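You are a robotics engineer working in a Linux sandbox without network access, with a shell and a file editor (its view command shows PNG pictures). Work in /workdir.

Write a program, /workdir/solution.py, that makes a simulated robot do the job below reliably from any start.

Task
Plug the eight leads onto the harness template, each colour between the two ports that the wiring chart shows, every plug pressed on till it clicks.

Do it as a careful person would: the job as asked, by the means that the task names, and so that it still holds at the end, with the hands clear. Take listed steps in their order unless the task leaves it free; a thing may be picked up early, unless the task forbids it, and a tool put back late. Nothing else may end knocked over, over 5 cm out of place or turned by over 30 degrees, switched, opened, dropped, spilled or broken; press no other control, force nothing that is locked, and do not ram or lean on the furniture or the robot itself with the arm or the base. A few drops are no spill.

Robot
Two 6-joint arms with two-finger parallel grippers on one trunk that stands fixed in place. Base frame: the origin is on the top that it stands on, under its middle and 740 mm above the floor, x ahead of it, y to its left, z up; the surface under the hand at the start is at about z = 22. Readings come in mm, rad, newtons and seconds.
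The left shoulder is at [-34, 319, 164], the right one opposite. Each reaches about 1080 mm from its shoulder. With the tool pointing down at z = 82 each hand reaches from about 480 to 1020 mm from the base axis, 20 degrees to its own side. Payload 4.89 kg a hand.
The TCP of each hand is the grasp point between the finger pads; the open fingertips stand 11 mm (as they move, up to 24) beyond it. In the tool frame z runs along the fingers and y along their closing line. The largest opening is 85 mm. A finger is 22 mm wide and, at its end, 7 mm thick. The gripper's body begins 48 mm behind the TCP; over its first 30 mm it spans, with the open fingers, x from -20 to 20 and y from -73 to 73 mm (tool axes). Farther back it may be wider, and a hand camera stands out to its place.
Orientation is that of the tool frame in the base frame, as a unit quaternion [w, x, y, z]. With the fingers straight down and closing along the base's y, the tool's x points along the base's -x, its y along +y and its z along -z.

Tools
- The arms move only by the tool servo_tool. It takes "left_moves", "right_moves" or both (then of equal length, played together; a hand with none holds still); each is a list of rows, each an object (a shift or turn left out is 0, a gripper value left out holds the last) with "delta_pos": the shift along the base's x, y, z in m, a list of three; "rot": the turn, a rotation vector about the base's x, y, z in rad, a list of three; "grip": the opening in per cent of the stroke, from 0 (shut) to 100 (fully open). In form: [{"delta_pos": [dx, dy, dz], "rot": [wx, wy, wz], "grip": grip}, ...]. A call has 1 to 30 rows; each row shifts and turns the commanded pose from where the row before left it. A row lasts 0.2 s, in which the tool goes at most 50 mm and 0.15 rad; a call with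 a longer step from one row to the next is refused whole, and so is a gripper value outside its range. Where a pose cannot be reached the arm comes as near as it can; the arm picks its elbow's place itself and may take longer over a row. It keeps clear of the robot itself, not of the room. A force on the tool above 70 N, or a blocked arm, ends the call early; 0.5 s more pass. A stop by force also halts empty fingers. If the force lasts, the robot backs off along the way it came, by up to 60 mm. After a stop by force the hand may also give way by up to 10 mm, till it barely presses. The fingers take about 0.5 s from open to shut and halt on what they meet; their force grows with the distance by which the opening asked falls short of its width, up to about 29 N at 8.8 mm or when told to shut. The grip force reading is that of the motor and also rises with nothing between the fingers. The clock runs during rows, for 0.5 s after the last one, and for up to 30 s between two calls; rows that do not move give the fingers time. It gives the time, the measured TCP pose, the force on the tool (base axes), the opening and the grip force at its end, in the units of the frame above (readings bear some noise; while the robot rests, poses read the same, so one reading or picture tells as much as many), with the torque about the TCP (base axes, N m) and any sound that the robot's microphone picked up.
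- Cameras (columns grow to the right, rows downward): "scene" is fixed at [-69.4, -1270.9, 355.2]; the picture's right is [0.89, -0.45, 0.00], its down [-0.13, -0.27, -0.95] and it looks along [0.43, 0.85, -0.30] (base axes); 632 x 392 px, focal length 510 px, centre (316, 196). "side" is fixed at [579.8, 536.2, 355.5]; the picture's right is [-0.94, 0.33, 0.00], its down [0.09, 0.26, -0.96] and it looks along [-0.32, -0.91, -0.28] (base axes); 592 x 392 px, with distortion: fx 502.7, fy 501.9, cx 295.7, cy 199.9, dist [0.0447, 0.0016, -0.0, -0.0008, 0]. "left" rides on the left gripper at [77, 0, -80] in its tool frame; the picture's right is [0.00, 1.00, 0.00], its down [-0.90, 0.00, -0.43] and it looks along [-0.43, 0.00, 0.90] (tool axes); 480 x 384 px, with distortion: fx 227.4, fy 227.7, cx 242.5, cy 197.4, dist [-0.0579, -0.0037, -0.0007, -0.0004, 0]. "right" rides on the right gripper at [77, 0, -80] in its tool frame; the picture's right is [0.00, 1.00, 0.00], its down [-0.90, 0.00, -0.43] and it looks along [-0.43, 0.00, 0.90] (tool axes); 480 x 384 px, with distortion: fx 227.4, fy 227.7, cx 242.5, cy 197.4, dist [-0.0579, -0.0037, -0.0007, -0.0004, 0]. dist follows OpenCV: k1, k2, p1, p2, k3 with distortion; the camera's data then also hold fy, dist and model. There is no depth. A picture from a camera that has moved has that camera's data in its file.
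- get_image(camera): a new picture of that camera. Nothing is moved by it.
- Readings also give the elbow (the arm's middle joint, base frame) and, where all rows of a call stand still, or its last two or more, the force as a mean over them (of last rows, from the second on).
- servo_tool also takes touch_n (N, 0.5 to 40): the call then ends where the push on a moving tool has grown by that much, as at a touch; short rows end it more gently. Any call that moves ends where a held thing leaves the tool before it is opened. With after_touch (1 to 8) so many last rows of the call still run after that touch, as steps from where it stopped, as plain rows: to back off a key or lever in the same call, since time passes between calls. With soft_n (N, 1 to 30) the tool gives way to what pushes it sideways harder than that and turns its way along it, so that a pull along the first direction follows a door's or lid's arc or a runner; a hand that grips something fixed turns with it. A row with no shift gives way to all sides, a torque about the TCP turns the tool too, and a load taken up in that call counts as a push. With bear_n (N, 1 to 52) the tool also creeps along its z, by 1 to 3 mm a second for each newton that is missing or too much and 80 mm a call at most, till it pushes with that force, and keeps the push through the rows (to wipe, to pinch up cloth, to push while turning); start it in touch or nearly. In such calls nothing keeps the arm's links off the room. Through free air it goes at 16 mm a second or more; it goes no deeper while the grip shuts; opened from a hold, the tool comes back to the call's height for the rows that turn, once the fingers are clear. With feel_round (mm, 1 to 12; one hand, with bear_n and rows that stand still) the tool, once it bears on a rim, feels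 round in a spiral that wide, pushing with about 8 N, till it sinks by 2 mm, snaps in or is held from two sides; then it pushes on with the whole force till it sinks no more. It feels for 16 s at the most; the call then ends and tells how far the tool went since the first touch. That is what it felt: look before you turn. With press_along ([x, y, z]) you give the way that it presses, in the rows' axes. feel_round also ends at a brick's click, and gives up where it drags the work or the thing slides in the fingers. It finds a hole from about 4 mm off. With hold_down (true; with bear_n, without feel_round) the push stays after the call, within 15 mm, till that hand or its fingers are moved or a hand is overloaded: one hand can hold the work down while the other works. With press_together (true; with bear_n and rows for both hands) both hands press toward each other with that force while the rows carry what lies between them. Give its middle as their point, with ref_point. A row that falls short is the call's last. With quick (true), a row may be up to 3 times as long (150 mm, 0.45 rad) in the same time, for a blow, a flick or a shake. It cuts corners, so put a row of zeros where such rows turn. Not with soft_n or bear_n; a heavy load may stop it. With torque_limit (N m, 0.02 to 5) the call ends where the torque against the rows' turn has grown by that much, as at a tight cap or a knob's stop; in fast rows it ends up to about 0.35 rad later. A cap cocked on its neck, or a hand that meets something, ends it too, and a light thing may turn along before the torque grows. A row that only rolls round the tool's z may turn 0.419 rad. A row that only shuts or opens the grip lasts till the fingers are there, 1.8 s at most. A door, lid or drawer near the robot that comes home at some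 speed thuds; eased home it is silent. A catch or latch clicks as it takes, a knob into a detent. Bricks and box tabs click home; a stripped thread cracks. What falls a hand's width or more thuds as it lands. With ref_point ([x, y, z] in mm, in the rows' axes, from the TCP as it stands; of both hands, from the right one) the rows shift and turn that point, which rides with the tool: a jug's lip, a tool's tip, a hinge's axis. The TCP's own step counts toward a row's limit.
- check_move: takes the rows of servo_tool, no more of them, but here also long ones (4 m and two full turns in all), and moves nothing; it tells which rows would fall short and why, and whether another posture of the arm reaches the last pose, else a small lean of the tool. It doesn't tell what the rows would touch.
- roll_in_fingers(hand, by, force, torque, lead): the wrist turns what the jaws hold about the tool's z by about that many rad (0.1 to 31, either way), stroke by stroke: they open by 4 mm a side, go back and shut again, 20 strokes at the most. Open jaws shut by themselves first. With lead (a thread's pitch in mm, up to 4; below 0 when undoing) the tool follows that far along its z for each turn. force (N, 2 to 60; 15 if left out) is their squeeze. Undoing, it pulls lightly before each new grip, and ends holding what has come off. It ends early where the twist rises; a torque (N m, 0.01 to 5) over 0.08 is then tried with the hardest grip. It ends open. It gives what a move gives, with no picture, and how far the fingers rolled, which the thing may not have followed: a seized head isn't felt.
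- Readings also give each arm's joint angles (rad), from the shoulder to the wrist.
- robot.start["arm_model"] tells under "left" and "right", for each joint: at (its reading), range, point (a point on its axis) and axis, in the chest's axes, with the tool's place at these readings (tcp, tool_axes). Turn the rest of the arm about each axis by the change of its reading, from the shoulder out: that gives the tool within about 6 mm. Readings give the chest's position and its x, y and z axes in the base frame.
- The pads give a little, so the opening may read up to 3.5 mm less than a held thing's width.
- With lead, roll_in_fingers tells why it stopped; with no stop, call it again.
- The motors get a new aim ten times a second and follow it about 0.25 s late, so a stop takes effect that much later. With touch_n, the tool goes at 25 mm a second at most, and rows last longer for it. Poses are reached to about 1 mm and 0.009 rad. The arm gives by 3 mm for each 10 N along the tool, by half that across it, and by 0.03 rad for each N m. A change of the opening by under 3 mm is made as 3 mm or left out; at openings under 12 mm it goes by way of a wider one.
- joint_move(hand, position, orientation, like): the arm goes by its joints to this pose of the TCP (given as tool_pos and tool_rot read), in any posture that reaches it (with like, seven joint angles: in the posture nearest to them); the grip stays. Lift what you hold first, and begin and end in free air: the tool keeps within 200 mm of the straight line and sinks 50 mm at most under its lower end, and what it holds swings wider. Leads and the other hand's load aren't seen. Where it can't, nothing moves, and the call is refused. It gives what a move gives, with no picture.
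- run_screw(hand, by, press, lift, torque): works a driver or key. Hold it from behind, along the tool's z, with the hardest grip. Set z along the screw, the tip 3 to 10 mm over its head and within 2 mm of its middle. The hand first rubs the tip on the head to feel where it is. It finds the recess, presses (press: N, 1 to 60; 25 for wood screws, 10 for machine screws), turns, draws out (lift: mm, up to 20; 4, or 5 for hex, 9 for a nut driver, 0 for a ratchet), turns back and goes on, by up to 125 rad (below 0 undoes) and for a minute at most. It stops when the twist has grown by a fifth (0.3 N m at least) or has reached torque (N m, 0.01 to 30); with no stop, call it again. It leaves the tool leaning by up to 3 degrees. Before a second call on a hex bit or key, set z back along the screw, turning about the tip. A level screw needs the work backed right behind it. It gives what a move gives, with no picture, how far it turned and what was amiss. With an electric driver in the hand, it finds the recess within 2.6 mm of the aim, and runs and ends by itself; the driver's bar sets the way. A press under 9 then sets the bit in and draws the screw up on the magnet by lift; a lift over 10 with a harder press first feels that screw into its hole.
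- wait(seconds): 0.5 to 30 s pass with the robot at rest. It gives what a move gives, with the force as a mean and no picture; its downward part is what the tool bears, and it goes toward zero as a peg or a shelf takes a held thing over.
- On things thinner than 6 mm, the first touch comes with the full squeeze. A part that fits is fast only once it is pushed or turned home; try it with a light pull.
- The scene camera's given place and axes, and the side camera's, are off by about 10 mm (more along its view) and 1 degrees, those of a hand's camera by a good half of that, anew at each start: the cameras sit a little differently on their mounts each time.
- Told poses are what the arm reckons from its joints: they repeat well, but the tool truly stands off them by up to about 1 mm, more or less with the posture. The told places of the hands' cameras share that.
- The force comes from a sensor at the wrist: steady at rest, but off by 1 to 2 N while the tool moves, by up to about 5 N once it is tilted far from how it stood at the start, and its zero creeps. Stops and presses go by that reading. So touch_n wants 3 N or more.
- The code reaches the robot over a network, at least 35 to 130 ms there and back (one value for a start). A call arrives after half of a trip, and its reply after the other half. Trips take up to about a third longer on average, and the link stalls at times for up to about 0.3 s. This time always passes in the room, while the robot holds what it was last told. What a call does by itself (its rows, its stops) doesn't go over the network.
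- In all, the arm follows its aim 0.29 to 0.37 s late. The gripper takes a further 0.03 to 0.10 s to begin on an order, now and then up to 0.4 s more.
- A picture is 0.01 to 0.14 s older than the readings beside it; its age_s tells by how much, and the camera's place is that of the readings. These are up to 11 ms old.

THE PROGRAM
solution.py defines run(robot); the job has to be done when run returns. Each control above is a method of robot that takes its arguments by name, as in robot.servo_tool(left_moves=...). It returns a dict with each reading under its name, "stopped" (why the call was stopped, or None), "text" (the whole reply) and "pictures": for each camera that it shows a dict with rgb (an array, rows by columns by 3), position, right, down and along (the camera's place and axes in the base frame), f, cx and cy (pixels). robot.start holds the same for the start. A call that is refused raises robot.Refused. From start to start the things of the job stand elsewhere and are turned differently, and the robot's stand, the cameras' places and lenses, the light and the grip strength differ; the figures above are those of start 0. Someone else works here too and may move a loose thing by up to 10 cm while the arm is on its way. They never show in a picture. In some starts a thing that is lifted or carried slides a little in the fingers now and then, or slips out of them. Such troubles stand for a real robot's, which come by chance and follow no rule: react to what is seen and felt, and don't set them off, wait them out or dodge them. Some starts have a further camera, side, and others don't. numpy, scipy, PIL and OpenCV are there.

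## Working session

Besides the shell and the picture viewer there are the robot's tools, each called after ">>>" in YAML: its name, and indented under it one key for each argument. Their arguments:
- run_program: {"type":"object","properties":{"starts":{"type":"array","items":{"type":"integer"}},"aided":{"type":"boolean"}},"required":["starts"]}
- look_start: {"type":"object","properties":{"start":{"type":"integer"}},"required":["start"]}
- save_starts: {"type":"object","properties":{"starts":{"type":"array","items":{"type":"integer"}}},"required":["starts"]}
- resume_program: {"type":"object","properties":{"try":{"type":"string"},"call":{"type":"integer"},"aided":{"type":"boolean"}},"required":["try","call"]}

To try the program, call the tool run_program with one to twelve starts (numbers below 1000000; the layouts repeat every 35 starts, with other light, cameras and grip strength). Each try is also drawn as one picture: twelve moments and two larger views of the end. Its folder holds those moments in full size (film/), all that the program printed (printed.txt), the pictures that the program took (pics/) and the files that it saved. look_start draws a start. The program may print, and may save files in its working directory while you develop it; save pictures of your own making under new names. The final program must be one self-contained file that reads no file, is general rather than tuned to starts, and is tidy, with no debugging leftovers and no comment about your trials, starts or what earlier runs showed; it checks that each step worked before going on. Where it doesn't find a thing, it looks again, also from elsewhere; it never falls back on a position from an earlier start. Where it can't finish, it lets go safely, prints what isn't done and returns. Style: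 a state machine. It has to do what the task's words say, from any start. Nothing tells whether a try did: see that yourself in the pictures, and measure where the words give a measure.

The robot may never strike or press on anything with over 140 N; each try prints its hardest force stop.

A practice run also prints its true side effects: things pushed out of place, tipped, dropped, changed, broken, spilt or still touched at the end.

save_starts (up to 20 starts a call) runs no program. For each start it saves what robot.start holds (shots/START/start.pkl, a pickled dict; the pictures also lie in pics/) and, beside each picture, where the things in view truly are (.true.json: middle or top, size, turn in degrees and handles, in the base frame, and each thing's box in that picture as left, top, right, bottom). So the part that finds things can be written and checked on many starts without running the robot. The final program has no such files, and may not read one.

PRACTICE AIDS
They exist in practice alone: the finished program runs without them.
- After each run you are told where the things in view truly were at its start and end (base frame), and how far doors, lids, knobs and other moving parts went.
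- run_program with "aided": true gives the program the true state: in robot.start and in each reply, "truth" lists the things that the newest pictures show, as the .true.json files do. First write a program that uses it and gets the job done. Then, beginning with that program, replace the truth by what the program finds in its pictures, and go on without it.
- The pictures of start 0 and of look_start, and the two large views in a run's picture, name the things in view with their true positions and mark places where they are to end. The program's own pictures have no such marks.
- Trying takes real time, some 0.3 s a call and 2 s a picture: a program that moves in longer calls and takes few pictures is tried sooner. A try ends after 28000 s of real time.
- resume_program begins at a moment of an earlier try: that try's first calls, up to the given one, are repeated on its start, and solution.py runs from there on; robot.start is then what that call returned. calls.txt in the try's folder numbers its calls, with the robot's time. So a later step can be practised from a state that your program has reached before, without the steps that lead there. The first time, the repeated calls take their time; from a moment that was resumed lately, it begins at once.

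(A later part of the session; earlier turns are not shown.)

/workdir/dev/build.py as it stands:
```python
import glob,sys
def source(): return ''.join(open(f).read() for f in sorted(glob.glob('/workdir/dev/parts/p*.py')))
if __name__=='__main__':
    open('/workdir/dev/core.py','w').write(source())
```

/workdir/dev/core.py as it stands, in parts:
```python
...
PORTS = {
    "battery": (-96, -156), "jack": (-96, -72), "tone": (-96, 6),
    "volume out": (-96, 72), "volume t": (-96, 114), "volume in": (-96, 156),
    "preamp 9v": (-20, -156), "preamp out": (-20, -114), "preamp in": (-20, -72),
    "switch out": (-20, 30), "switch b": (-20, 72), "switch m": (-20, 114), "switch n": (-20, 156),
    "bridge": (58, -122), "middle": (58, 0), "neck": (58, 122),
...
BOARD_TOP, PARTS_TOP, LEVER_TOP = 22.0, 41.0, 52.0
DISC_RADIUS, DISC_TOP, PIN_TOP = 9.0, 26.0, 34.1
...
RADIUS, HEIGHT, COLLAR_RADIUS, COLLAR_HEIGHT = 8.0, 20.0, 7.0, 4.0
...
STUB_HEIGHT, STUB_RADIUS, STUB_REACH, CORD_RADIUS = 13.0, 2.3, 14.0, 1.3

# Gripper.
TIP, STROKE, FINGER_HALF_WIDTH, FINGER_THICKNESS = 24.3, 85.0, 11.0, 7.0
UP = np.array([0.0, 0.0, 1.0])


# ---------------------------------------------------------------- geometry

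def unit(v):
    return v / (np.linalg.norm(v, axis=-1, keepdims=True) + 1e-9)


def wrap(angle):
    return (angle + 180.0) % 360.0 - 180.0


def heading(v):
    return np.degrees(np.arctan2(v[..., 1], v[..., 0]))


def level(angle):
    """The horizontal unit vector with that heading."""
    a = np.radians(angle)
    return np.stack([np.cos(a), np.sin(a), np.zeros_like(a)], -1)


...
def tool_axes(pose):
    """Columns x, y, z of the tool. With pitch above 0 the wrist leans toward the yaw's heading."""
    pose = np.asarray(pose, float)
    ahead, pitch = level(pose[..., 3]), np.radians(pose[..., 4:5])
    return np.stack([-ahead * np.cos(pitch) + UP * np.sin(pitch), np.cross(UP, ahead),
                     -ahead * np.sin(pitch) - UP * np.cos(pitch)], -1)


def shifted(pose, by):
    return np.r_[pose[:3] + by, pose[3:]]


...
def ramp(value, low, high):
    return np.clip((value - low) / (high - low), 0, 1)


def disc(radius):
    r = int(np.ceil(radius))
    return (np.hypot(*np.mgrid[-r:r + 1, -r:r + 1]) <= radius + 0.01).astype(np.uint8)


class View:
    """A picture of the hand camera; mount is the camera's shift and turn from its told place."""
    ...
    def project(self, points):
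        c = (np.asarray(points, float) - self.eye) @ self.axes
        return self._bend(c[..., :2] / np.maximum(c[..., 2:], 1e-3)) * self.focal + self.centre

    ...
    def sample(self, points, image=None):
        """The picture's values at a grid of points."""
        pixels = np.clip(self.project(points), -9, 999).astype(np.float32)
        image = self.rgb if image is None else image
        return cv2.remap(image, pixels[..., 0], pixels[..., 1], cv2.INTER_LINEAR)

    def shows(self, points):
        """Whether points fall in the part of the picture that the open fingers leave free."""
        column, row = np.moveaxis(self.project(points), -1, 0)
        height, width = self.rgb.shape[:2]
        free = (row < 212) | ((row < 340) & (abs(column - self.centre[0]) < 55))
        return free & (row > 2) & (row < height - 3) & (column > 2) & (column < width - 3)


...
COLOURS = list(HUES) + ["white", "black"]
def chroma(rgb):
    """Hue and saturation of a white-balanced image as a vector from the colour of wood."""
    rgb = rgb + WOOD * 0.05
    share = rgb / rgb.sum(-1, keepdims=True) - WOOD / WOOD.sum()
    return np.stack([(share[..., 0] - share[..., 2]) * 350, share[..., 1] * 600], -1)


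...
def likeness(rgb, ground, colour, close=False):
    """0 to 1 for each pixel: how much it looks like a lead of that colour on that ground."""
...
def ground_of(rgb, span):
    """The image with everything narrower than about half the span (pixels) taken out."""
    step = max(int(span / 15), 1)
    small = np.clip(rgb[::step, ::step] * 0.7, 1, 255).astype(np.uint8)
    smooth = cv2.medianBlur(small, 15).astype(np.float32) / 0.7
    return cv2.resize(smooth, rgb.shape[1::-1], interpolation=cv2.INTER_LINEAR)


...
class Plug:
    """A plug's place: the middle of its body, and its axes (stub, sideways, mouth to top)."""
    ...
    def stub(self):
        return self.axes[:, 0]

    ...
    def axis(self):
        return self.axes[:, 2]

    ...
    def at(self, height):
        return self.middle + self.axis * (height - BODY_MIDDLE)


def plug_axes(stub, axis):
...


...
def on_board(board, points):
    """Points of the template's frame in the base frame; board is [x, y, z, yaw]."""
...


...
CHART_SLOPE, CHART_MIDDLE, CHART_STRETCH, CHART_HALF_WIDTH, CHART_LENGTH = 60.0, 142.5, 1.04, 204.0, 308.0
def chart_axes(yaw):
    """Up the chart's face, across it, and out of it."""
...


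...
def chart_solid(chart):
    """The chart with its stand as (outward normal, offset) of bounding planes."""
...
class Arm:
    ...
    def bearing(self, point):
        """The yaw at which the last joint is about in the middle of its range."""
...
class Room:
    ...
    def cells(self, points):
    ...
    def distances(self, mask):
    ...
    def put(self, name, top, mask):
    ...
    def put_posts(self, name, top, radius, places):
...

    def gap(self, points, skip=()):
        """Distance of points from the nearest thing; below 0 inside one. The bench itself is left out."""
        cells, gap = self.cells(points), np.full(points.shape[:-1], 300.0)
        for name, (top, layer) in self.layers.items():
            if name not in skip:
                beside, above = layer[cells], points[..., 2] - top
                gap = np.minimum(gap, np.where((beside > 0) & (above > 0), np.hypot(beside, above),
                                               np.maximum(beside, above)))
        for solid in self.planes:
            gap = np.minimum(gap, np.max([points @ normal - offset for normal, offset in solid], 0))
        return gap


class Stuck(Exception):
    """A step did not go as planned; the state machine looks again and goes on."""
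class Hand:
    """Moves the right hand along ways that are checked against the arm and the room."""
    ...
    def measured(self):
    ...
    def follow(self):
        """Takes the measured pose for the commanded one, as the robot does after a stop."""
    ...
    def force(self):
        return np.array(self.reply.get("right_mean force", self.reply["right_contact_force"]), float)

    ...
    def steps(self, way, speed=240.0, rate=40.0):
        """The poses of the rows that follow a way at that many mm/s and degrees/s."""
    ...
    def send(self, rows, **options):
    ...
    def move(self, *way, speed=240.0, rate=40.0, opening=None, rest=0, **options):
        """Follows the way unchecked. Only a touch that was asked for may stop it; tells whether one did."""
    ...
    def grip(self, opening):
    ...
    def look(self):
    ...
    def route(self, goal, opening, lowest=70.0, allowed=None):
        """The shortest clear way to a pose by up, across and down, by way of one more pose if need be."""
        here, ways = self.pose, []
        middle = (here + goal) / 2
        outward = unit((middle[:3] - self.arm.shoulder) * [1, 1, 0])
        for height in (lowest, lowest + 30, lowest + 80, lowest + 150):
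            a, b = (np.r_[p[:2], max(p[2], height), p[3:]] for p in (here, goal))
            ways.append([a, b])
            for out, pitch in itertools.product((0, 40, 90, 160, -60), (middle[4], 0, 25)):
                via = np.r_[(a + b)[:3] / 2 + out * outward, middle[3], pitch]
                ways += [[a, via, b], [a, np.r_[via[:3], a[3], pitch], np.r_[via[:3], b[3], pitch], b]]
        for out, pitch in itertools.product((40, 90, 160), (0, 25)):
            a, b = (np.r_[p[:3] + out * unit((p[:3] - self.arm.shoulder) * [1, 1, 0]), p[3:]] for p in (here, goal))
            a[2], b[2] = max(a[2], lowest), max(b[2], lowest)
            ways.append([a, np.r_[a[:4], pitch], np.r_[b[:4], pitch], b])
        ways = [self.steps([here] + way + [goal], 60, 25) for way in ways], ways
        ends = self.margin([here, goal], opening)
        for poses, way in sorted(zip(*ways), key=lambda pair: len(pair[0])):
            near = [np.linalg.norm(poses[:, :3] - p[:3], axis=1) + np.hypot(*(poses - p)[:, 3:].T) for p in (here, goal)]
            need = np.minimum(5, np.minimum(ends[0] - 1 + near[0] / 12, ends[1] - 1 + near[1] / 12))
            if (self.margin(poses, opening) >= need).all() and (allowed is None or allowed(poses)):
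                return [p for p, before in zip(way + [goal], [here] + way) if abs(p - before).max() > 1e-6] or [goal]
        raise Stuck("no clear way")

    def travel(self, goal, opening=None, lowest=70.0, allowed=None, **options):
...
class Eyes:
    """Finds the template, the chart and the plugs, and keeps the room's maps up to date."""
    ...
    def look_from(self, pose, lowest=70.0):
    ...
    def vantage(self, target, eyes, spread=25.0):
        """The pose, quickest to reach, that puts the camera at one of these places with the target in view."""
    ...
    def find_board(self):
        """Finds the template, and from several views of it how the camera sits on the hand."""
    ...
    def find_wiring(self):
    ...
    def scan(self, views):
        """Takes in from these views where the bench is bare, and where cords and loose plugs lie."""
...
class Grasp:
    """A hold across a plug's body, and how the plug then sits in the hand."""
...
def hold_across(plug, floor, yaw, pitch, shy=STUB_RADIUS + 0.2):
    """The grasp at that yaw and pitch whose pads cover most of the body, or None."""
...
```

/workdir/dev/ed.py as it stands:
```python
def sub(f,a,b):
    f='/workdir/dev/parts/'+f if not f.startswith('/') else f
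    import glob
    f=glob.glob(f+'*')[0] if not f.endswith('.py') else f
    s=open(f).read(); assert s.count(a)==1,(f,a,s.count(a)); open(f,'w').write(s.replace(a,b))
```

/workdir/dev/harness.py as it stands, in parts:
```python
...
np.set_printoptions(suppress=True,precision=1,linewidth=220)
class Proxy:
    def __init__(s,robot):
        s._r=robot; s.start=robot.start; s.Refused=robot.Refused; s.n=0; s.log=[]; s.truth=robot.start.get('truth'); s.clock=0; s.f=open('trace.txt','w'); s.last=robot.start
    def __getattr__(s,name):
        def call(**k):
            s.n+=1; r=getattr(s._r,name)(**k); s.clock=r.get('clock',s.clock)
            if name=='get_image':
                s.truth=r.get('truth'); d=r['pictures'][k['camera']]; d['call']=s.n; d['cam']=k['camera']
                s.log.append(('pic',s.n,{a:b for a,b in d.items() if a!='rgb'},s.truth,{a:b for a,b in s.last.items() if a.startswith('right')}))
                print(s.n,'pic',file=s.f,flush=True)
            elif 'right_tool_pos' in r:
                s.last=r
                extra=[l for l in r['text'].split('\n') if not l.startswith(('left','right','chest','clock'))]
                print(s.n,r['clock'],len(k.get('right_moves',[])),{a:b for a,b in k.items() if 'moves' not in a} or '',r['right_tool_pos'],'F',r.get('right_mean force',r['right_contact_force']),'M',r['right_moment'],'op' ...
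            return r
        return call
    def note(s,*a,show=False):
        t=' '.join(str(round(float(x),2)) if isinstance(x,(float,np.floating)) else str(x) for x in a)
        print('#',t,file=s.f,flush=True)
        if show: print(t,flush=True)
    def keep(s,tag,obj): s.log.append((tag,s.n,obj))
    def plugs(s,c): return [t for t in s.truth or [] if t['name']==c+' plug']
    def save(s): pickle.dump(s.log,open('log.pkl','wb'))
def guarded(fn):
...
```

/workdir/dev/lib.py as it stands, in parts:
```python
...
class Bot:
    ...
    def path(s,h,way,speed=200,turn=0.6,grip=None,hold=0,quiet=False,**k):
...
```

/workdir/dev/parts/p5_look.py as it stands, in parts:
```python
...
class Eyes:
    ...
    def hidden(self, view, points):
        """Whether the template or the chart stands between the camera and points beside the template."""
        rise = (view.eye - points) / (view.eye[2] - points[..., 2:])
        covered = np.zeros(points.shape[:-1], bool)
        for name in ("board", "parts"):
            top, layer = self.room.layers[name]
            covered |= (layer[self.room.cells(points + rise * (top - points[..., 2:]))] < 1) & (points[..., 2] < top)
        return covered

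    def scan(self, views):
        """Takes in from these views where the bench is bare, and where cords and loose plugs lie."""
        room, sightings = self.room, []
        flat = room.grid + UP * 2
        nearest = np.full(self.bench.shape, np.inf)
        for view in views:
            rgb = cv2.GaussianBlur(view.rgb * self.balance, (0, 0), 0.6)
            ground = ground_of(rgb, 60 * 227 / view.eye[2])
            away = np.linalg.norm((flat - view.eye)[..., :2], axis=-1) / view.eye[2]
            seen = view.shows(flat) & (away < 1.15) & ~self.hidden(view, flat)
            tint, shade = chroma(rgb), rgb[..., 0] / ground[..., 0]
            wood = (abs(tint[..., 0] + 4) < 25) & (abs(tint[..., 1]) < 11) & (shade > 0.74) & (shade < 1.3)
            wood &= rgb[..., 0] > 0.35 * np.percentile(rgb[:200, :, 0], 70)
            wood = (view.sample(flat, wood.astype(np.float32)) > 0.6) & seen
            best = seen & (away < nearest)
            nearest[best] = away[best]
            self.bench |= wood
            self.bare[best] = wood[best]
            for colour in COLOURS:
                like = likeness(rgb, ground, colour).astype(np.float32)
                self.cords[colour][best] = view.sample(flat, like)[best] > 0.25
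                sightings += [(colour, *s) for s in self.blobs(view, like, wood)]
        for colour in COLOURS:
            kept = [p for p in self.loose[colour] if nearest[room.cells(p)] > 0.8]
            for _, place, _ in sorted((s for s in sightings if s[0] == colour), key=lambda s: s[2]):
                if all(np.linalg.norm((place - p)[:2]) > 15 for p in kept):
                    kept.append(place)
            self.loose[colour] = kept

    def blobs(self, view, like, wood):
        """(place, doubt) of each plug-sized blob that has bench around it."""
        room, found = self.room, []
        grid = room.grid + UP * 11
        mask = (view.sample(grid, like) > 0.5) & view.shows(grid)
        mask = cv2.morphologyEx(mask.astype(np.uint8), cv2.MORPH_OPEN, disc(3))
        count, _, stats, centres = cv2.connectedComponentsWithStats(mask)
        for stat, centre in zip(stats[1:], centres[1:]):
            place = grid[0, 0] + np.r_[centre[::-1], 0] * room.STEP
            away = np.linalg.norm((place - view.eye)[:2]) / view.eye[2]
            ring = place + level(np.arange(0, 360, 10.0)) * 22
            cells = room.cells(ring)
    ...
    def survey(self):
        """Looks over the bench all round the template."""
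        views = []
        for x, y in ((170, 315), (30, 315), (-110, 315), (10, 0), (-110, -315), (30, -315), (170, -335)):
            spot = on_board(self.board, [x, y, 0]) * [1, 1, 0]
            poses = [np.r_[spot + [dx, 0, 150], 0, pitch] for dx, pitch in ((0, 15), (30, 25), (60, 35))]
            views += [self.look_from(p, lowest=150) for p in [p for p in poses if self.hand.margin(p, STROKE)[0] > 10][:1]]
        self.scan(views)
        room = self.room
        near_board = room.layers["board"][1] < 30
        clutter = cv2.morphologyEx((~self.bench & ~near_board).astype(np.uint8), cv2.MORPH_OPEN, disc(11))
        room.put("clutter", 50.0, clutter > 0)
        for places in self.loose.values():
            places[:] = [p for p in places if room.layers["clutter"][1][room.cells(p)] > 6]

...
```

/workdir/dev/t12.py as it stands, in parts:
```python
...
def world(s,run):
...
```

```bash
cd /workdir/dev; python - <<'E'
from ed import sub
sub('p1','from dataclasses import dataclass\n','from dataclasses import dataclass, field\nfrom enum import Enum, auto\n')
sub('p1','from scipy.optimize import least_squares','from scipy.optimize import brentq, least_squares')
sub('p4','''            if stopped and "touch_n" in options:
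''','''            if stopped and "as much as was asked" in stopped:
''')
sub('p4','''                raise Stuck(stopped)
        return False
''','''                raise Stuck(stopped)
        tip, axes = self.measured()
        off = np.linalg.norm(tip - self.pose[:3]) + 50 * np.linalg.norm(axes - self.axes)
        if rest or off > 25:
            self.follow()
        if off > 25:
            raise Stuck("the arm fell short")
        return False
''')
sub('p4','''self.send(rows + [{}] * rest * np.array_equal(self.pose, poses[-1]), **options)''','''self.send(rows + [{}] * rest * (part is parts[-1]), **options)''')
sub('p4','''        for part in np.array_split(poses, -(-len(poses) // 27)):
''','''        parts = np.array_split(poses, -(-len(poses) // 27))
        for part in parts:
''')
sub('p4','''        self.move(*self.route(np.array(goal, float), width, lowest, allowed), opening=opening, **options)''','''        return self.move(*self.route(np.array(goal, float), width, lowest, allowed), opening=opening, **options)''')
sub('p4','''    def margin(self,''','''    def nearest_turn(self, place, yaw):
        """That yaw as the last joint can take it at that place."""
        middle = self.arm.bearing(place)
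        return middle + wrap(yaw - middle)

    def margin(self,''')
sub('p5','''                    self.room.planes = [chart_solid(self.chart)]
''','''                    behind = level(self.board[3])
                    self.room.planes = [chart_solid(self.chart), [(-behind, -behind @ self.chart - CHART_DEPTH)]]
''')
sub('p3','''def chart_axes(yaw):''','''def chart_axes(yaw):''')
sub('p3','''CHART_SLOPE, CHART_MIDDLE, CHART_STRETCH, CHART_HALF_WIDTH, CHART_LENGTH = 60.0, 142.5, 1.04, 204.0, 308.0
''','''CHART_SLOPE, CHART_MIDDLE, CHART_STRETCH = 60.0, 142.5, 1.04
CHART_HALF_WIDTH, CHART_LENGTH, CHART_DEPTH = 204.0, 308.0, 190.0
''')
sub('p5','''        near_board = room.layers["board"][1] < 30
        clutter = cv2.morphologyEx((~self.bench & ~near_board).astype(np.uint8), cv2.MORPH_OPEN, disc(11))
''','''        top = cv2.morphologyEx(self.bench.astype(np.uint8), cv2.MORPH_OPEN, disc(16))
        past_edge = room.grid[..., 1] < np.percentile(room.grid[top > 0][:, 1], 1)
        clutter = ~self.bench & ~past_edge & (room.layers["board"][1] > 30)
        clutter = cv2.morphologyEx(clutter.astype(np.uint8), cv2.MORPH_OPEN, disc(11))
''')
sub('p5','''    def examine(self,''','''    def glance(self, place):
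        """Looks down on a part of the bench."""
        eyes = [place * [1, 1, 0] + (x, y, 260) for x, y in ((0, 0), (50, 0), (-50, 0), (0, 50), (0, -50))]
        for choice in (eyes[:1], eyes[1:]):
            pose = self.vantage(place, choice, spread=75)
            if pose is not None:
                return self.scan([self.look_from(pose, lowest=100)])

    def elbow_room(self, colour):
        """For each cell, how far the bench is bare around it once that lead is gone."""
        own = cv2.dilate(self.cords[colour].astype(np.uint8), disc(8)) > 0
        own &= self.room.layers["clutter"][1] > 10
        taken = ~(self.bare | own & self.bench)
        return self.room.distances(cv2.morphologyEx(taken.astype(np.uint8), cv2.MORPH_OPEN, disc(1)) > 0)

    def examine(self,''')
E
cat >> parts/p6_plan.py <<'E'


def across_grasps(hand, plug, floor):
    """The grasps across a plug's body that the arm and the room allow."""
    if plug.tilt < 25:
        yaws = heading(plug.stub) + np.array([0, -20, 20, -40, 40, -65, 65, 90])
        leans = (0, -15, 15, -30, 25, 35, 45)
    else:
        yaws, leans = heading(plug.axis) + np.array([0, -10, 10]), (-35, -30, -25, -15, 0, 15, 30, 45, 50, 55, 60)
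    grasps = []
    for yaw, lean in itertools.product(hand.nearest_turn(plug.middle, np.r_[yaws, yaws + 180]), leans):
        pitch = lean + np.degrees(np.arctan2(plug.axis @ level(yaw), plug.axis[2]))
        grasp = hold_across(plug, floor, yaw, pitch) if -41 < pitch < 66 else None
        if grasp:
            grasp.cost += (plug.axis @ level(yaw + 90) / 0.15) ** 2 * (plug.tilt >= 25)
            grasps.append(grasp)
    return with_room(hand, grasps)


def with_room(hand, grasps):
    """Those grasps that the hand can come down to, dearer where it is tight."""
    kept = []
    for grasp in grasps:
        for narrower in (0, 6):
            room = hand.margin([grasp.pose, shifted(grasp.pose, 40 * UP)], grasp.opening - narrower).min()
            if room > 0.5:
                grasp.opening -= narrower
                grasp.cost += narrower / 6 + 2 * ramp(room, 5, 0)
                kept.append(grasp)
                break
    return sorted(kept, key=lambda g: g.cost)


def loose_grasps(hand, plug, floor):
    """Grasps that will lift a plug though not seat it: by its ends, or across it at any lean."""
    grasps = []
    for turn, pitch in itertools.product(range(0, 360, 90 if plug.tilt > 60 else 20), (0, -20, 20, 35)):
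        yaw = hand.nearest_turn(plug.middle, heading(plug.axis) + turn)
        axes = tool_axes([0, 0, 0, yaw, pitch])
        for aside in (0, -6, 6):
            tip = plug.middle * [1, 1, 0] + aside * level(yaw)
            tip[2] = floor + 3.2 + 0.8 * FINGER_HALF_WIDTH * abs(np.sin(np.radians(pitch)))
            cost = 4 * (plug.stub @ axes[:, 1]) ** 2 + (pitch / 20) ** 2 + abs(aside) / 4
            grasps.append(Grasp(np.r_[tip, yaw, pitch], 36.0, (plug.at(0) - tip) @ axes, pitch,
                                heading(plug.stub) - yaw, cost))
    return with_room(hand, grasps)


# ---------------------------------------------------------------- leads

@dataclass
class Lead:
    colour: str
    ports: dict                                  # name -> place of the pin's foot
    seated: dict = field(default_factory=dict)   # name -> heading of the plug's stub
    side: int = 1                                # the cord is to bow left (1) or right of the way between the ports
    setbacks: int = 0

    @property
    def span(self):
        first, second = self.ports.values()
        return second - first

    @property
    def length(self):
        return np.linalg.norm(self.span) + SLACK

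    @property
    def free_ports(self):
        return [name for name in self.ports if name not in self.seated]

    @property
    def anchor(self):
        return self.ports[next(iter(self.seated))] + UP * STUB_HEIGHT

    def headings(self, side):
        """The cord's heading all along it, if it bows to that side in an arc."""
        half = brentq(lambda a: np.sin(a) / a - np.linalg.norm(self.span) / self.length, 0.01, np.pi)
        return heading(self.span) + side * np.degrees(half) * np.linspace(1, -1, 40)

    def bow(self, side):
        return next(iter(self.ports.values())) + np.cumsum(level(self.headings(side)), 0) * self.length / 40

    def stub_wish(self, port):
        """The heading that the stub at that port should have for the cord to bow as planned."""
        first, *_, last = self.headings(self.side)
        return first if port == next(iter(self.ports)) else last + 180

    def turn_wish(self, plug, port):
        """How far to turn the second plug on its way so that the cord gets no twist."""
        def bend(place, stub):
            chord = heading(place - self.anchor)
            return wrap(chord - next(iter(self.seated.values()))) + wrap(stub + 180 - chord)
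        return bend(self.ports[port], self.stub_wish(port)) - bend(plug.middle, heading(plug.stub))


@dataclass
class Plan:
    """How one plug gets onto its pin, and where the lead's other plug is to rest till its turn."""
    grasp: Grasp
    port: str
    yaw: float
    cost: float
    spot: np.ndarray = None


def plan_seating(hand, lead, plug, grasps, port):
    """The best of these grasps for seating a plug at a port, with the yaw there, or None."""
    place, wish, best = lead.ports[port], lead.stub_wish(port), None
    astray = np.array([0, -12, 12, -25, 25, -40, 40, -55, 55, -75, 75, -100, 100, -130, 130, 180])
    for grasp in grasps:
        if best and grasp.cost > best.cost:
            break
        yaws = hand.nearest_turn(place, wish + astray - grasp.stub)
        poses = [grasp.over(place + UP * height, yaw) for height in (2, HOVER) for yaw in yaws]
        room = hand.margin(poses, RELEASE, skip=("pins",)).reshape(2, -1).min(0)
        costs = grasp.cost + np.minimum((astray / 35) ** 2, abs(astray) / 20) + 2 * ramp(room, 8, 0)
        if lead.seated:
            twist = abs(yaws - astray - grasp.pose[3] - lead.turn_wish(plug, port))
            costs += 4 * ramp(twist, 150, 300)
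        costs[room < 1.5] = np.inf
        if costs.min() < (best.cost if best else np.inf):
            best = Plan(grasp, port, yaws[costs.argmin()], costs.min())
    return best


def resting_spot(hand, elbow_room, centre, reach, wish):
    """A bare place on the bench within reach of a point, best in the wished heading; and its cost."""
    room = hand.room
    grid, bare, edge = (a[::4, ::4] for a in (room.grid, elbow_room, room.layers["board"][1]))
    distance = np.linalg.norm((grid - centre)[..., :2], axis=-1)
    from_base = np.linalg.norm((grid - hand.arm.shoulder)[..., :2], axis=-1)
    solid = room.gap(grid + UP * 20, skip=set(room.layers) - {"clutter"})
    costs = (5 * ramp(bare, 40, 0) ** 2 + 12 * ramp(edge, 80, 10) ** 2 + 12 * ramp(solid, 110, 10) ** 2
             + 6 * ramp(from_base, 370, 220) ** 2 + 2 * ramp(distance, reach, 0)
             + (wrap(heading(grid - centre) - wish) / 70) ** 2 + 100 * ramp(distance, reach, reach + 50))
    return grid[np.unravel_index(costs.argmin(), costs.shape)], costs.min()
E
cat > parts/p7_job.py <<'E'


# ---------------------------------------------------------------- the job

class State(Enum):
    MAKE_ROOM = auto()
    FIND_TEMPLATE = auto()
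    READ_CHART = auto()
    SURVEY = auto()
    CHOOSE = auto()
    LOCATE = auto()
    PICK = auto()
    SET_ASIDE = auto()
    LAY_OUT = auto()
    BRING = auto()
    PLUG_IN = auto()
    PRESS = auto()
    RECOVER = auto()
    FINISH = auto()
    DONE = auto()


class Job:
    """The state machine: each state is the method of its name, and gives the next state."""

    def __init__(self, robot):
        self.robot, self.hand = robot, Hand(robot)
        self.eyes, self.room = Eyes(self.hand), self.hand.room
        self.leads, self.lead = [], None
        self.plug = self.grasp = self.plan = None

    def run(self):
        state = State.MAKE_ROOM
        while state is not State.DONE:
            try:
                self.robot.note("==", state.name, self.lead and self.lead.colour)  #D
                state = getattr(self, state.name.lower())()
            except (Stuck, self.robot.Refused) as trouble:
                self.robot.note("!!", state.name, self.lead and self.lead.colour, str(trouble)[:150], show=True)  #D
                state = State.FINISH if state is State.RECOVER or not self.lead else State.RECOVER

    # -------------------------------------------------------- getting to know the bench

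    def make_room(self):
        """Takes the left hand up and out of the right arm's way."""
        shift = (PARKED - self.robot.start["left_tool_pos"]) / 1000
        count = int(np.linalg.norm(shift) / 0.048) + 1
        self.robot.servo_tool(left_moves=[{"delta_pos": list(shift / count)}] * count)
        return State.FIND_TEMPLATE

    def find_template(self):
        self.eyes.find_board()
        self.robot.keep("cal", (self.eyes.board, self.hand.mount, self.eyes.balance))  #D
        return State.READ_CHART

    def read_chart(self):
        self.eyes.find_wiring()
        for colour, names in self.eyes.wiring.items():
            self.leads.append(Lead(colour, {name: on_board(self.eyes.board, [*PORTS[name], DISC_TOP - BOARD_TOP])
                                            for name in names}))
        self.map_things()
        return State.SURVEY

    def survey(self):
        self.eyes.survey()
        e = self.eyes; self.robot.keep("survey", (e.bench.copy(), e.bare.copy(), dict(e.loose), self.room.layers["clutter"][1] < 0, e.chart))  #D
        return State.CHOOSE

    def map_things(self, but=None):
        """Puts the pins and the plugs into the room's maps, but for the plug at that place."""
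        self.room.put_posts("pins", PIN_TOP, 3, [lead.ports[p] for lead in self.leads for p in lead.free_ports])
        self.room.put_posts("seated", DISC_TOP + HEIGHT, RADIUS,
                            [lead.ports[p] for lead in self.leads for p in lead.seated])
        self.room.put_posts("loose", HEIGHT, RADIUS + 2, [p for places in self.eyes.loose.values() for p in places
                                                          if but is None or np.linalg.norm((p - but)[:2]) > 9])

    # -------------------------------------------------------- one plug

    def choose(self):
        """Goes on with a lead that is half done, else takes one whose cord can keep off the free pins."""
        options = []
        for lead in self.leads:
            pins = np.array([other.ports[p] for other in self.leads if other is not lead for p in other.free_ports]
                            + [UP * 1000])
            for side in [lead.side] if lead.seated else [1, -1]:
                clear = np.linalg.norm(lead.bow(side)[:, None] - pins, axis=-1).min()
                if lead.free_ports and lead.setbacks < PATIENCE:
                    options.append((-100 * len(lead.seated) + 4 * lead.setbacks - min(clear, 36) - clear / 500, side, lead))
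        if not options:
            return State.FINISH
        _, side, self.lead = min(options, key=lambda option: option[0])
        self.lead.side = side
        return State.LOCATE

    def plan_for(self, plug):
        lead = self.lead
        self.map_things(but=plug.middle)
        grasps = across_grasps(self.hand, plug, 0.0)
        plans = [plan_seating(self.hand, lead, plug, grasps, port) for port in lead.free_ports]
        plans = [plan for plan in plans if plan]
        if plans and not lead.seated:
            elbow_room = self.eyes.elbow_room(lead.colour)
            for plan in plans:
                plan.spot, cost = resting_spot(self.hand, elbow_room, lead.ports[plan.port], lead.length - 35,
                                               plan.yaw + plan.grasp.stub)
                plan.cost += cost
        return min(plans, key=lambda plan: plan.cost, default=None)

    def locate(self):
        """Finds the lead's loose plugs, looks closely at them and plans for the handiest."""
        lead, eyes, found = self.lead, self.eyes, []
        if eyes.loose[lead.colour]:
            eyes.glance(np.mean(eyes.loose[lead.colour], 0))
        if not eyes.loose[lead.colour]:
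            eyes.survey()
        self.map_things()
        for place in sorted(eyes.loose[lead.colour], key=lambda p: -min(self.room.gap(p[None], ("loose",))[0], 60)):
            plug = eyes.examine(lead.colour, place)
            self.robot.exam(lead.colour, place, plug)  #D
            if plug is None or plug.match < 0.5:
                eyes.loose[lead.colour] = [p for p in eyes.loose[lead.colour] if p is not place]
                continue
            plan = self.plan_for(plug)
            found.append((plan.cost if plan else 100, plug, plan))
            if lead.seated or plan and plan.grasp.cost < 3:
                break
        if not found:
            raise Stuck("no plug of that colour is in sight")
        _, self.plug, self.plan = min(found, key=lambda option: option[0])
        self.map_things(but=self.plug.middle)
        grasps = [self.plan.grasp] if self.plan else loose_grasps(self.hand, self.plug, 0.0)
        if not grasps:
            raise Stuck("the fingers cannot get at the plug")
        self.grasp = grasps[0]
        self.robot.plan(self)  #D
        return State.PICK

    def check_hold(self):
        if self.hand.width < RADIUS:
            raise Stuck("the fingers are empty")

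    def pick(self):
        hand, grasp = self.hand, self.grasp
        hand.travel(shifted(grasp.pose, 35 * UP), opening=grasp.opening, lowest=60, rest=2)
        if hand.move(grasp.pose, speed=25, touch_n=6) and hand.pose[2] > grasp.pose[2] + 2.5:
            raise Stuck("the fingers met something on their way down")
        hand.grip(0)
        self.check_hold()
        self.robot.snap("gripped", self)  #D
        self.eyes.loose[self.lead.colour] = []
        self.map_things()
        inward = unit((self.lead.anchor - hand.pose[:3]) * [1, 1, 0]) if self.lead.seated else 0
        self.pull(shifted(hand.pose, 12 * UP), shifted(hand.pose, 45 * UP + 8 * inward))
        self.robot.snap("lifted", self)  #D
        if not self.plan:
            return State.SET_ASIDE
        return State.BRING if self.lead.seated else State.LAY_OUT

    def pull(self, *way):
        """Carries the plug gently along a way on which its cord may catch."""
        if self.hand.move(*way, touch_n=7):
            raise Stuck("the cord is caught")
        self.check_hold()

    def set_aside(self):
        raise Stuck("no way to seat it from here")

    def lay_out(self):
        """Lifts the whole lead, lets its other plug down on the bench and brings the held one over its pin."""
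        hand, grasp, plan, lead = self.hand, self.grasp, self.plan, self.lead
        port = lead.ports[plan.port]
        hover = grasp.over(port + UP * HOVER, plan.yaw)
        turn = wrap(heading(plan.spot - port) - plan.yaw - grasp.stub)
        for share in (1, 0.7, 0.4, 0):
            yaw = plan.yaw + share * turn
            over = plan.spot - OVERHANG * level(yaw + grasp.stub)
            high, low = (grasp.over(over + UP * (lead.length + rise), yaw) for rise in (60, -5))
            way = [low, np.r_[(low[:3] + hover[:3]) / 2, low[3:]], shifted(hover, 15 * UP), hover]
            if hand.margin(hand.steps([high] + way, 100), RELEASE).min() > 1:
                break
        else:
            way = None
        outward = unit((hand.pose[:3] - self.eyes.board[:3]) * [1, 1, 0])
        clear = shifted(hand.pose, 30 * outward + 40 * UP)
        if hand.margin(clear, RELEASE)[0] > 2:
            self.pull(clear)
        first, *rest = hand.route(high, RELEASE, lowest=high[2])
        self.pull(first)
        hand.move(*rest or [first], speed=130, rest=3)
        self.check_hold()
        self.robot.snap("hanging", self)  #D
        hand.move(low, speed=60, rest=3)
        hand.move(*way[1:] if way else hand.route(hover, RELEASE), speed=60, rest=2)
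        self.eyes.loose[lead.colour] = [plan.spot + UP * 11]
        return State.PLUG_IN

    def bring(self):
        """Swings the second plug over to its pin, high enough for the cord to clear the template."""
        hand, grasp, plan, lead = self.hand, self.grasp, self.plan, self.lead
        port, anchor, radius = lead.ports[plan.port], lead.anchor, 0.85 * lead.length
        out = unit((hand.pose[:3] - anchor) * [1, 1, 0])
        rise = np.sqrt(radius ** 2 - lead.span @ lead.span)
        raised = grasp.over(anchor + radius * (0.75 * out + 0.6 * UP), hand.pose[3])
        above, hover = (grasp.over(port + UP * height, plan.yaw) for height in (rise, HOVER))
        for goal in (raised, above, hover):
            if goal is hover or hand.margin(goal, RELEASE)[0] > 5:
                tether = max(lead.length - 5, np.linalg.norm(hand.pose[:3] - anchor) + 5)
                self.pull(*hand.route(goal, RELEASE, allowed=lambda poses: np.linalg.norm(poses[:, :3] - anchor, axis=1).max() < tether))
        hand.move(hover, rest=2)
        return State.PLUG_IN

    def mouth(self):
        tip, axes = self.hand.measured()
        return tip + axes @ self.grasp.mouth

    def plug_in(self):
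        """Feels the plug onto its pin, pushes as hard as the fingers hold, and lets go."""
        hand, grasp, plan, lead = self.hand, self.grasp, self.plan, self.lead
        port = lead.ports[plan.port]
        self.check_hold()
        self.robot.snap("hover", self)  #D
        hand.heard = ""
        hand.move(grasp.over(port + UP * (PIN_TOP - DISC_TOP + 4), plan.yaw), speed=25, touch_n=5)
        hand.send([{}] * 3, bear_n=12, feel_round=4, press_along=[0, 0, -1])
        self.robot.note("felt", self.mouth() - port, hand.reply["text"].split("\n")[0][:0], hand.heard)  #D
        self.robot.snap("felt", self)  #D
        hand.grip(RELEASE)
        self.robot.snap("released", self)  #D
        return State.PRESS

    def press(self):
        """Presses on the plug's top with the shut fingers, step by step, till it clicks."""
        hand, plan, lead = self.hand, self.plan, self.lead
        port = lead.ports[plan.port]
        top = port + UP * HEIGHT
        hand.move(shifted(hand.pose, 32 * UP), speed=60)
        if "snap" not in hand.heard:
            options = np.array([(*top, yaw, pitch) for pitch in (0, 15, -15, 25, -25, 35, -35, 45)
                                for yaw in np.r_[hand.pose[3], hand.arm.bearing(top) + np.arange(-160, 161, 20)]])
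            options[:, :3] += tool_axes(options)[:, :, 0] * FINGER_HALF_WIDTH * np.sign(options[:, 4:])
            room = np.minimum(hand.margin(options, 0), hand.margin(options + [0, 0, 20, 0, 0], 0))
            pose = options[np.argmin(abs(options[:, 4]) + abs(options[:, 3] - hand.pose[3]) / 15 + 1000 * (room < 4))]
            hand.travel(shifted(pose, 15 * UP), opening=0, rest=2)
            hand.move(shifted(pose, -2 * UP), speed=12, touch_n=5)
            self.robot.note("top", hand.pose[2] - pose[2])  #D
            peak = 0
            while "snap" not in hand.heard and abs(hand.force[2]) < 52 and hand.pose[2] > pose[2] - 22:
                peak = hand.force[2]  #D
                hand.move(shifted(hand.pose, -2.5 * UP), speed=12)
            self.robot.note("pressed", peak, hand.force, hand.measured()[0] - pose[:3])  #D
            hand.move(shifted(pose, 30 * UP), speed=60, rest=1)
        if "snap" not in hand.heard:
            self.eyes.loose[lead.colour].append(top)
            raise Stuck("the plug did not click")
        lead.seated[plan.port] = plan.yaw + self.grasp.stub
        if not lead.free_ports:
            self.eyes.loose[lead.colour] = []
            self.eyes.bare |= cv2.dilate(self.eyes.cords[lead.colour].astype(np.uint8), disc(8)).astype(bool) & self.eyes.bench
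        self.map_things()
        return State.CHOOSE

    def recover(self):
        hand = self.hand
        self.lead.setbacks += 1
        self.robot.snap("trouble", self)  #D
        hand.follow()
        hand.grip(max(RELEASE, hand.width))
        hand.move(shifted(hand.pose, UP * max(100 - hand.pose[2], 10)), speed=60, rest=1)
        return State.CHOOSE

    def finish(self):
        self.hand.travel(np.r_[self.eyes.board[:3] + [20, 0, 170], 0, 15], opening=STROKE, lowest=120, rest=1)
        self.robot.snap("end", self)  #D
        for lead in self.leads:
            for port in lead.free_ports:
                print(f"Not done: the {lead.colour} lead at {port}.")
        return State.DONE


def run(robot):
    Job(robot).run()
E
python - <<'E'
from ed import sub
sub('p1','''# Gripper.
''','''# Lead: how much longer it is than its ports are apart, and how far out its hanging end swings from the held one.
SLACK, OVERHANG = 108.0, 37.0

# Gripper.
''')
sub('p1','''UP = np.array([0.0, 0.0, 1.0])
''','''UP = np.array([0.0, 0.0, 1.0])

# The opening that lets go of a plug, the height of its mouth over a port before it goes on, the setbacks
# after which a lead is left, and where the left hand waits.
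RELEASE, HOVER, PATIENCE, PARKED = 26.0, 36.0, 3, np.array([400.0, 400.0, 380.0])
''')
sub('p4','''        return np.array(self.reply.get("right_mean force", self.reply["right_contact_force"]), float)''','''        return np.array(self.reply.get("right_mean force", self.reply["right_contact_force"]), float)''')
sub('p4','''        here, ways = self.pose, []
''','''        here, ways = self.pose, [[]]
''')
s=open('harness.py').read()
s=s.replace("    def plugs(s,c)","""    def pics(s,n=1): return [e[1] for e in s.log if e[0]=='pic'][-n:]
    def exam(s,c,p,f):
        if f is not None: f.patches=None; f.results=[(round(r[0]),round(r[1].tilt)) for r in sorted(f.results,key=lambda r:r[0])]
        s.keep('exam',(c,p,s.pics(3),f)); s.note('exam',c,p,desc(f))
    def plan(s,j):
        g,p=j.grasp,j.plan; s.keep('plan',(j.lead.colour,j.plug,g,p))
        s.note('plan',j.lead.colour,'grasp',g.pose,'op',g.opening,'beta',g.pitch,'stub',g.stub,'cost',g.cost,*(('port',p.port,'yaw',p.yaw,'astray',(p.yaw+g.stub-j.lead.stub_wish(p.port)+180)%360-180,'cost',p.cost,'spot',p.spot) if p else ()))
    def snap(s,tag,j):
        j.hand.look(); s.keep('snap',(tag,j.lead and j.lead.colour,s.n,j.grasp,j.plan)); s.note('snap',tag,s.n)
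    def plugs(s,c)""")
s=s.replace("class Proxy:","""def desc(f):
    hd=lambda v:np.degrees(np.arctan2(v[1],v[0]))
    return 'none' if f is None else '%s t%.0f top%.0f stub%.0f/%.0f m%.2f %s'%(f.middle,f.tilt,hd(f.axis),hd(f.stub),np.degrees(np.arcsin(f.stub[2])),f.match,getattr(f,'results',[])[:3])
class Proxy:""")
s=s.replace("""extra=[l for l in r['text'].split('\\n') if not l.startswith(('left','right','chest','clock'))]""","""extra=[l[:300] for l in r['text'].split('\\n') if not l.startswith(('left','right','chest','clock','stopped'))]""").replace("r['stopped'] or ''","(r['stopped'] or '').replace('the force on the tool changed by as much as was asked','TOUCH').split('; the commanded')[0]")
s=s.replace("        if show: print(t,flush=True)","        if show: print(t,flush=True); s.save()")
open('harness.py','w').write(s)
E
python build.py
cat > ../solution.py <<'E'
import os; os.environ['OMP_NUM_THREADS']=os.environ['OPENBLAS_NUM_THREADS']='1'
import sys; sys.path.insert(0,'/workdir/dev')
import core, harness
run=harness.guarded(core.run)
E
cat > t13.py <<'E'
from t12 import *
import time
for s in (0,14):
    H,E,L,P=world(s,f'../runs/013_start{s}')
    sv=[e for e in L if e[0]=='survey'][0]; ns=[n for n in P.order if n<=sv[1]][-7:]
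    it=iter(ns); E.look_from=lambda *a,**k: View(P[next(it)],H.mount); E.bench[:]=False; del H.room.layers['clutter']; t=time.time(); E.survey(); print('survey',time.time()-t)
    J=Job(H.robot); J.hand,J.eyes,J.room=H,E,H.room
    E.wiring=dict(red=('battery','preamp 9v'),black=('jack','preamp out'),orange=('preamp in','volume out'),purple=('tone','volume t'),green=('switch out','volume in'),blue=('bridge','switch b'),yellow=('middle','switch m'),white=('neck','switch n'))
    E.find_wiring=lambda:None; J.read_chart()
    while J.choose()==State.LOCATE:
        l=J.lead; pl=Plug(E.loose[l.colour][0]*[1,1,0]+12*UP,plug_axes(level(60.),UP)); t=time.time(); p=J.plan_for(pl)
        pins=np.array([o.ports[q] for o in J.leads if o is not l for q in o.free_ports]+[UP*1000])
        print(l.colour,l.side,round(np.linalg.norm(l.bow(l.side)[:,None]-pins,axis=-1).min()),p and (p.port,round(p.yaw),round(p.grasp.pitch),round(wrap(p.yaw+p.grasp.stub-l.stub_wish(p.port))),round(p.cost,1),p.spot-E.board[:3]),round(time.time()-t,1),end=' | ')
        l.seated[p.port]=p.yaw+p.grasp.stub; pl=Plug(p.spot+12*UP,plug_axes(unit((l.anchor-p.spot)*[1,1,0]),UP)); p=J.plan_for(pl)
        print(p and (p.port,round(p.grasp.pose[3]),round(p.yaw),round(l.turn_wish(pl,p.port)),round(p.grasp.pitch),round(wrap(p.yaw+p.grasp.stub-l.stub_wish(p.port))),round(p.cost,1)))
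        l.seated[l.free_ports[0]]=0
E
python t13.py | sed 's/np.float64//g; s/array//g'
```

```text
survey 7.945445537567139
red -1 42 ('preamp 9v', -24, 0, 12, (3.4), ([   7.2, -268.6,  -22.6])) 0.4 | ('battery', 84, -165, -224, -15, -25, (1.6))
white -1 40 ('switch n', 93, 0, 0, (0.0), ([-28.8, 313.4, -22.6])) 0.3 | ('neck', 93, -140, -233, 0, 0, (-0.0))
black -1 40 ('preamp out', -105, 0, -12, (0.4), ([   7.2, -268.6,  -22.6])) 0.3 | ('jack', 100, -170, -245, -15, -25, (1.0))
orange 1 46 ('preamp in', -147, 0, 0, (1.3), ([   7.2, -268.6,  -22.6])) 0.3 | ('volume out', 98, -169, -255, 0, -12, (0.4))
purple 1 45 ('volume t', 161, 0, 0, (1.4), ([-160.8,  259.4,  -22.6])) 0.3 | ('tone', -86, 139, 265, -15, -40, (3.8))
green 1 46 ('volume in', 23, 0, 0, (1.3), ([-214.8,  337.4,  -22.6])) 0.3 | ('switch out', -77, 144, 276, -15, -55, (3.5))
blue 1 47 ('bridge', -161, -15, 0, (1.0), ([ -64.8, -346.6,  -22.6])) 0.3 | ('switch b', 61, -155, -216, 0, 0, (-0.0))
yellow -1 1071 ('switch m', 57, 0, 12, (0.3), ([ 55.2, 301.4, -22.6])) 0.2 | ('middle', 68, -156, -224, 0, 0, (-0.0))
survey 8.807098865509033
red -1 42 ('preamp 9v', -208, 0, 12, (1.3), ([  19.8, -290.2,  -22.3])) 0.4 | ('battery', 87, -165, -227, -15, -25, (2.9))
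white -1 40 ('switch n', 93, 0, 0, (1.0), ([-76.2, 303.8, -22.3])) 0.3 | ('neck', 111, -152, -251, 0, -12, (0.2))
black -1 40 ('preamp out', -93, 0, 0, (2.7), ([   1.8, -272.2,  -22.3])) 0.3 | ('jack', 98, -170, -243, -15, -25, (1.2))
orange 1 46 ('preamp in', -147, 0, 0, (1.5), ([  19.8, -290.2,  -22.3])) 0.3 | ('volume out', 100, -157, -257, -15, 0, (1.4))
purple 1 45 ('volume t', 161, -15, 0, (2.3), ([-130.2,  291.8,  -22.3])) 0.3 | ('tone', -79, -161, 278, -15, 0, (4.4))
green 1 46 ('volume in', 23, 0, 0, (1.5), ([-208.2,  327.8,  -22.3])) 0.3 | ('switch out', -77, 144, 276, 0, -55, (3.3))
blue 1 47 None 0.3 | /workdir/dev/core.py:631: RuntimeWarning: overflow encountered in multiply
  far = cv2.distanceTransform((~mask).astype(np.uint8), cv2.DIST_L2, 5) * self.STEP
Traceback (most recent call last):
  File "/workdir/dev/t13.py", line 14, in <module>
    l.seated[p.port]=p.yaw+p.grasp.stub; pl=Plug(p.spot+12*UP,plug_axes(unit((l.anchor-p.spot)*[1,1,0]),UP)); p=J.plan_for(pl)
                     ^^^^^
AttributeError: 'NoneType' object has no attribute 'yaw'
```

```bash
cd /workdir/dev; python - <<'E'
from ed import sub
sub('p4','''        far = cv2.distanceTransform((~mask).astype(np.uint8), cv2.DIST_L2, 5) * self.STEP
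        return np.minimum(far - self.STEP / 2, 500)''','''        cells = np.minimum(cv2.distanceTransform((~mask).astype(np.uint8), cv2.DIST_L2, 5), 400)
        return (cells - 0.5) * self.STEP''')
sub('p6','''        first, *_, last = self.headings(self.side)
''','''        first, *_, last = self.headings(0.85 * self.side)
''')
sub('p5','''        for view in views:
            rgb = cv2.GaussianBlur(view.rgb * self.balance, (0, 0), 0.6)
''','''        for view in views:
            low, high = zip(*(room.cells(view.eye + side * 1.2 * view.eye[2]) for side in (-1, 1)))
            part = slice(*low), slice(*high)
            flat = room.grid[part] + UP * 2
            pixels = np.clip(view.project(flat), -9, 999).astype(np.float32)
            rgb = cv2.GaussianBlur(view.rgb * self.balance, (0, 0), 0.6)
''')
E
grep -n "def scan" -A62 parts/p5_look.py | head -5; python - <<'E'
f='/workdir/dev/parts/p5_look.py'
s=open(f).read()
a=s.index('    def scan(self'); b=s.index('    def survey(self')
s=s[:a]+'''    def scan(self, views):
        """Takes in from these views where the bench is bare, and where cords and loose plugs lie."""
        room, sightings = self.room, []
        nearest = np.full(self.bench.shape, np.inf)
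        for view in views:
            corners = room.cells(view.eye + np.outer((-1.2, 1.2), (1, 1, 0)) * view.eye[2])
            part = tuple(slice(*ends) for ends in corners)
            flat = room.grid[part] + UP * 2
            rgb = cv2.GaussianBlur(view.rgb * self.balance, (0, 0), 0.6)
            ground = ground_of(rgb, 60 * view.focal[0] / view.eye[2])
            tint, shade = chroma(rgb), rgb[..., 0] / ground[..., 0]
            wood = (abs(tint[..., 0] + 4) < 25) & (abs(tint[..., 1]) < 11) & (shade > 0.74) & (shade < 1.3)
            wood &= rgb[..., 0] > 0.35 * np.percentile(rgb[:200, :, 0], 70)
            likes = np.dstack([likeness(rgb, ground, colour) for colour in COLOURS] + [wood]).astype(np.float32)
            away = np.linalg.norm((flat - view.eye)[..., :2], axis=-1) / view.eye[2]
            seen = view.shows(flat) & (away < 1.15) & ~self.hidden(view, flat)
            low, high = view.sample(flat, likes), view.sample(flat + UP * 9, likes)
            wood, best = np.zeros_like(self.bench), seen & (away < nearest[part])
            wood[part] = (low[..., -1] > 0.6) & seen
            self.bench |= wood
            nearest[part][best], self.bare[part][best] = away[best], wood[part][best]
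            for k, colour in enumerate(COLOURS):
                self.cords[colour][part][best] = low[..., k][best] > 0.25
                blobs = self.blobs(view, flat[0, 0] + UP * 9, high[..., k] > 0.5, wood)
                sightings += [(doubt, colour, place) for doubt, place in blobs]
        for colour in COLOURS:
            kept = [p for p in self.loose[colour] if nearest[room.cells(p)] > 0.8]
            for _, _, place in sorted((s for s in sightings if s[1] == colour), key=lambda s: s[0]):
                if all(np.linalg.norm((place - p)[:2]) > 15 for p in kept):
                    kept.append(place)
            self.loose[colour] = kept

    def blobs(self, view, corner, mask, wood):
        """(doubt, place) of each plug-sized blob with bench around it, in a map that begins at that corner."""
        room, found = self.room, []
        count, _, stats, centres = cv2.connectedComponentsWithStats(
            cv2.morphologyEx(mask.astype(np.uint8), cv2.MORPH_OPEN, disc(3)))
        for stat, centre in zip(stats[1:], centres[1:]):
            place = corner + np.r_[centre[::-1], 0] * room.STEP
            away = np.linalg.norm((place - view.eye)[:2]) / view.eye[2]
            ring = place + level(np.arange(0, 360, 10.0)) * 22
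            around = wood[room.cells(ring)].sum() / max((room.beside("board", ring) > 8).sum(), 12)
            if (100 < stat[cv2.CC_STAT_AREA] * room.STEP ** 2 < 600 and stat[2:4].max() * room.STEP < 36 and away < 1.1
                    and around > 0.45 and view.shows(place + (ring - place) * 0.6).all()
                    and min(room.beside("board", place) - 2, room.beside("clutter", place) - 6) > 0):
                found.append((away + 1 - around, place))
        return found

'''+s[b:]
s=s.replace('room.layers["clutter"][1][room.cells(p)] > 6','room.beside("clutter", p) > 6')
s=s.replace('''        self.scan(views)
        room = self.room
''','''        room = self.room
        room.put("clutter", 50.0, np.zeros_like(self.bench))
        self.scan(views)
''')
s=s.replace('''            top, layer = self.room.layers[name]
            covered |= (layer[self.room.cells(points + rise * (top - points[..., 2:]))] < 1) & (points[..., 2] < top)''','''            top = self.room.layers[name][0]
            covered |= (self.room.beside(name, points + rise * (top - points[..., 2:])) < 1) & (points[..., 2] < top)''')
open(f,'w').write(s)
from ed import sub
sub('p4','''    def gap(self,''','''    def beside(self, name, points):
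        """Level distance of points from the things of one map."""
        return self.layers[name][1][self.cells(points)]

    def gap(self,''')
E
python build.py; sed -i 's/for s in (0,14)/for s in (0,)/' t13.py; python t13.py | sed 's/np.float64//g; s/array//g' | head -3
```

```text
95:    def scan(self, views):
96-        """Takes in from these views where the bench is bare, and where cords and loose plugs lie."""
97-        room, sightings = self.room, []
98-        flat = room.grid + UP * 2
99-        nearest = np.full(self.bench.shape, np.inf)
survey 1.595785140991211
red -1 42 ('preamp 9v', -46, 0, 12, (3.7), ([   7.2, -268.6,  -22.6])) 0.4 | ('battery', 84, -162, -206, -15, -40, (2.4))
white -1 40 ('switch n', 75, 0, 0, (0.0), ([-10.8, 313.4, -22.6])) 0.3 | ('neck', 87, -123, -209, 0, 0, (0.3))
```

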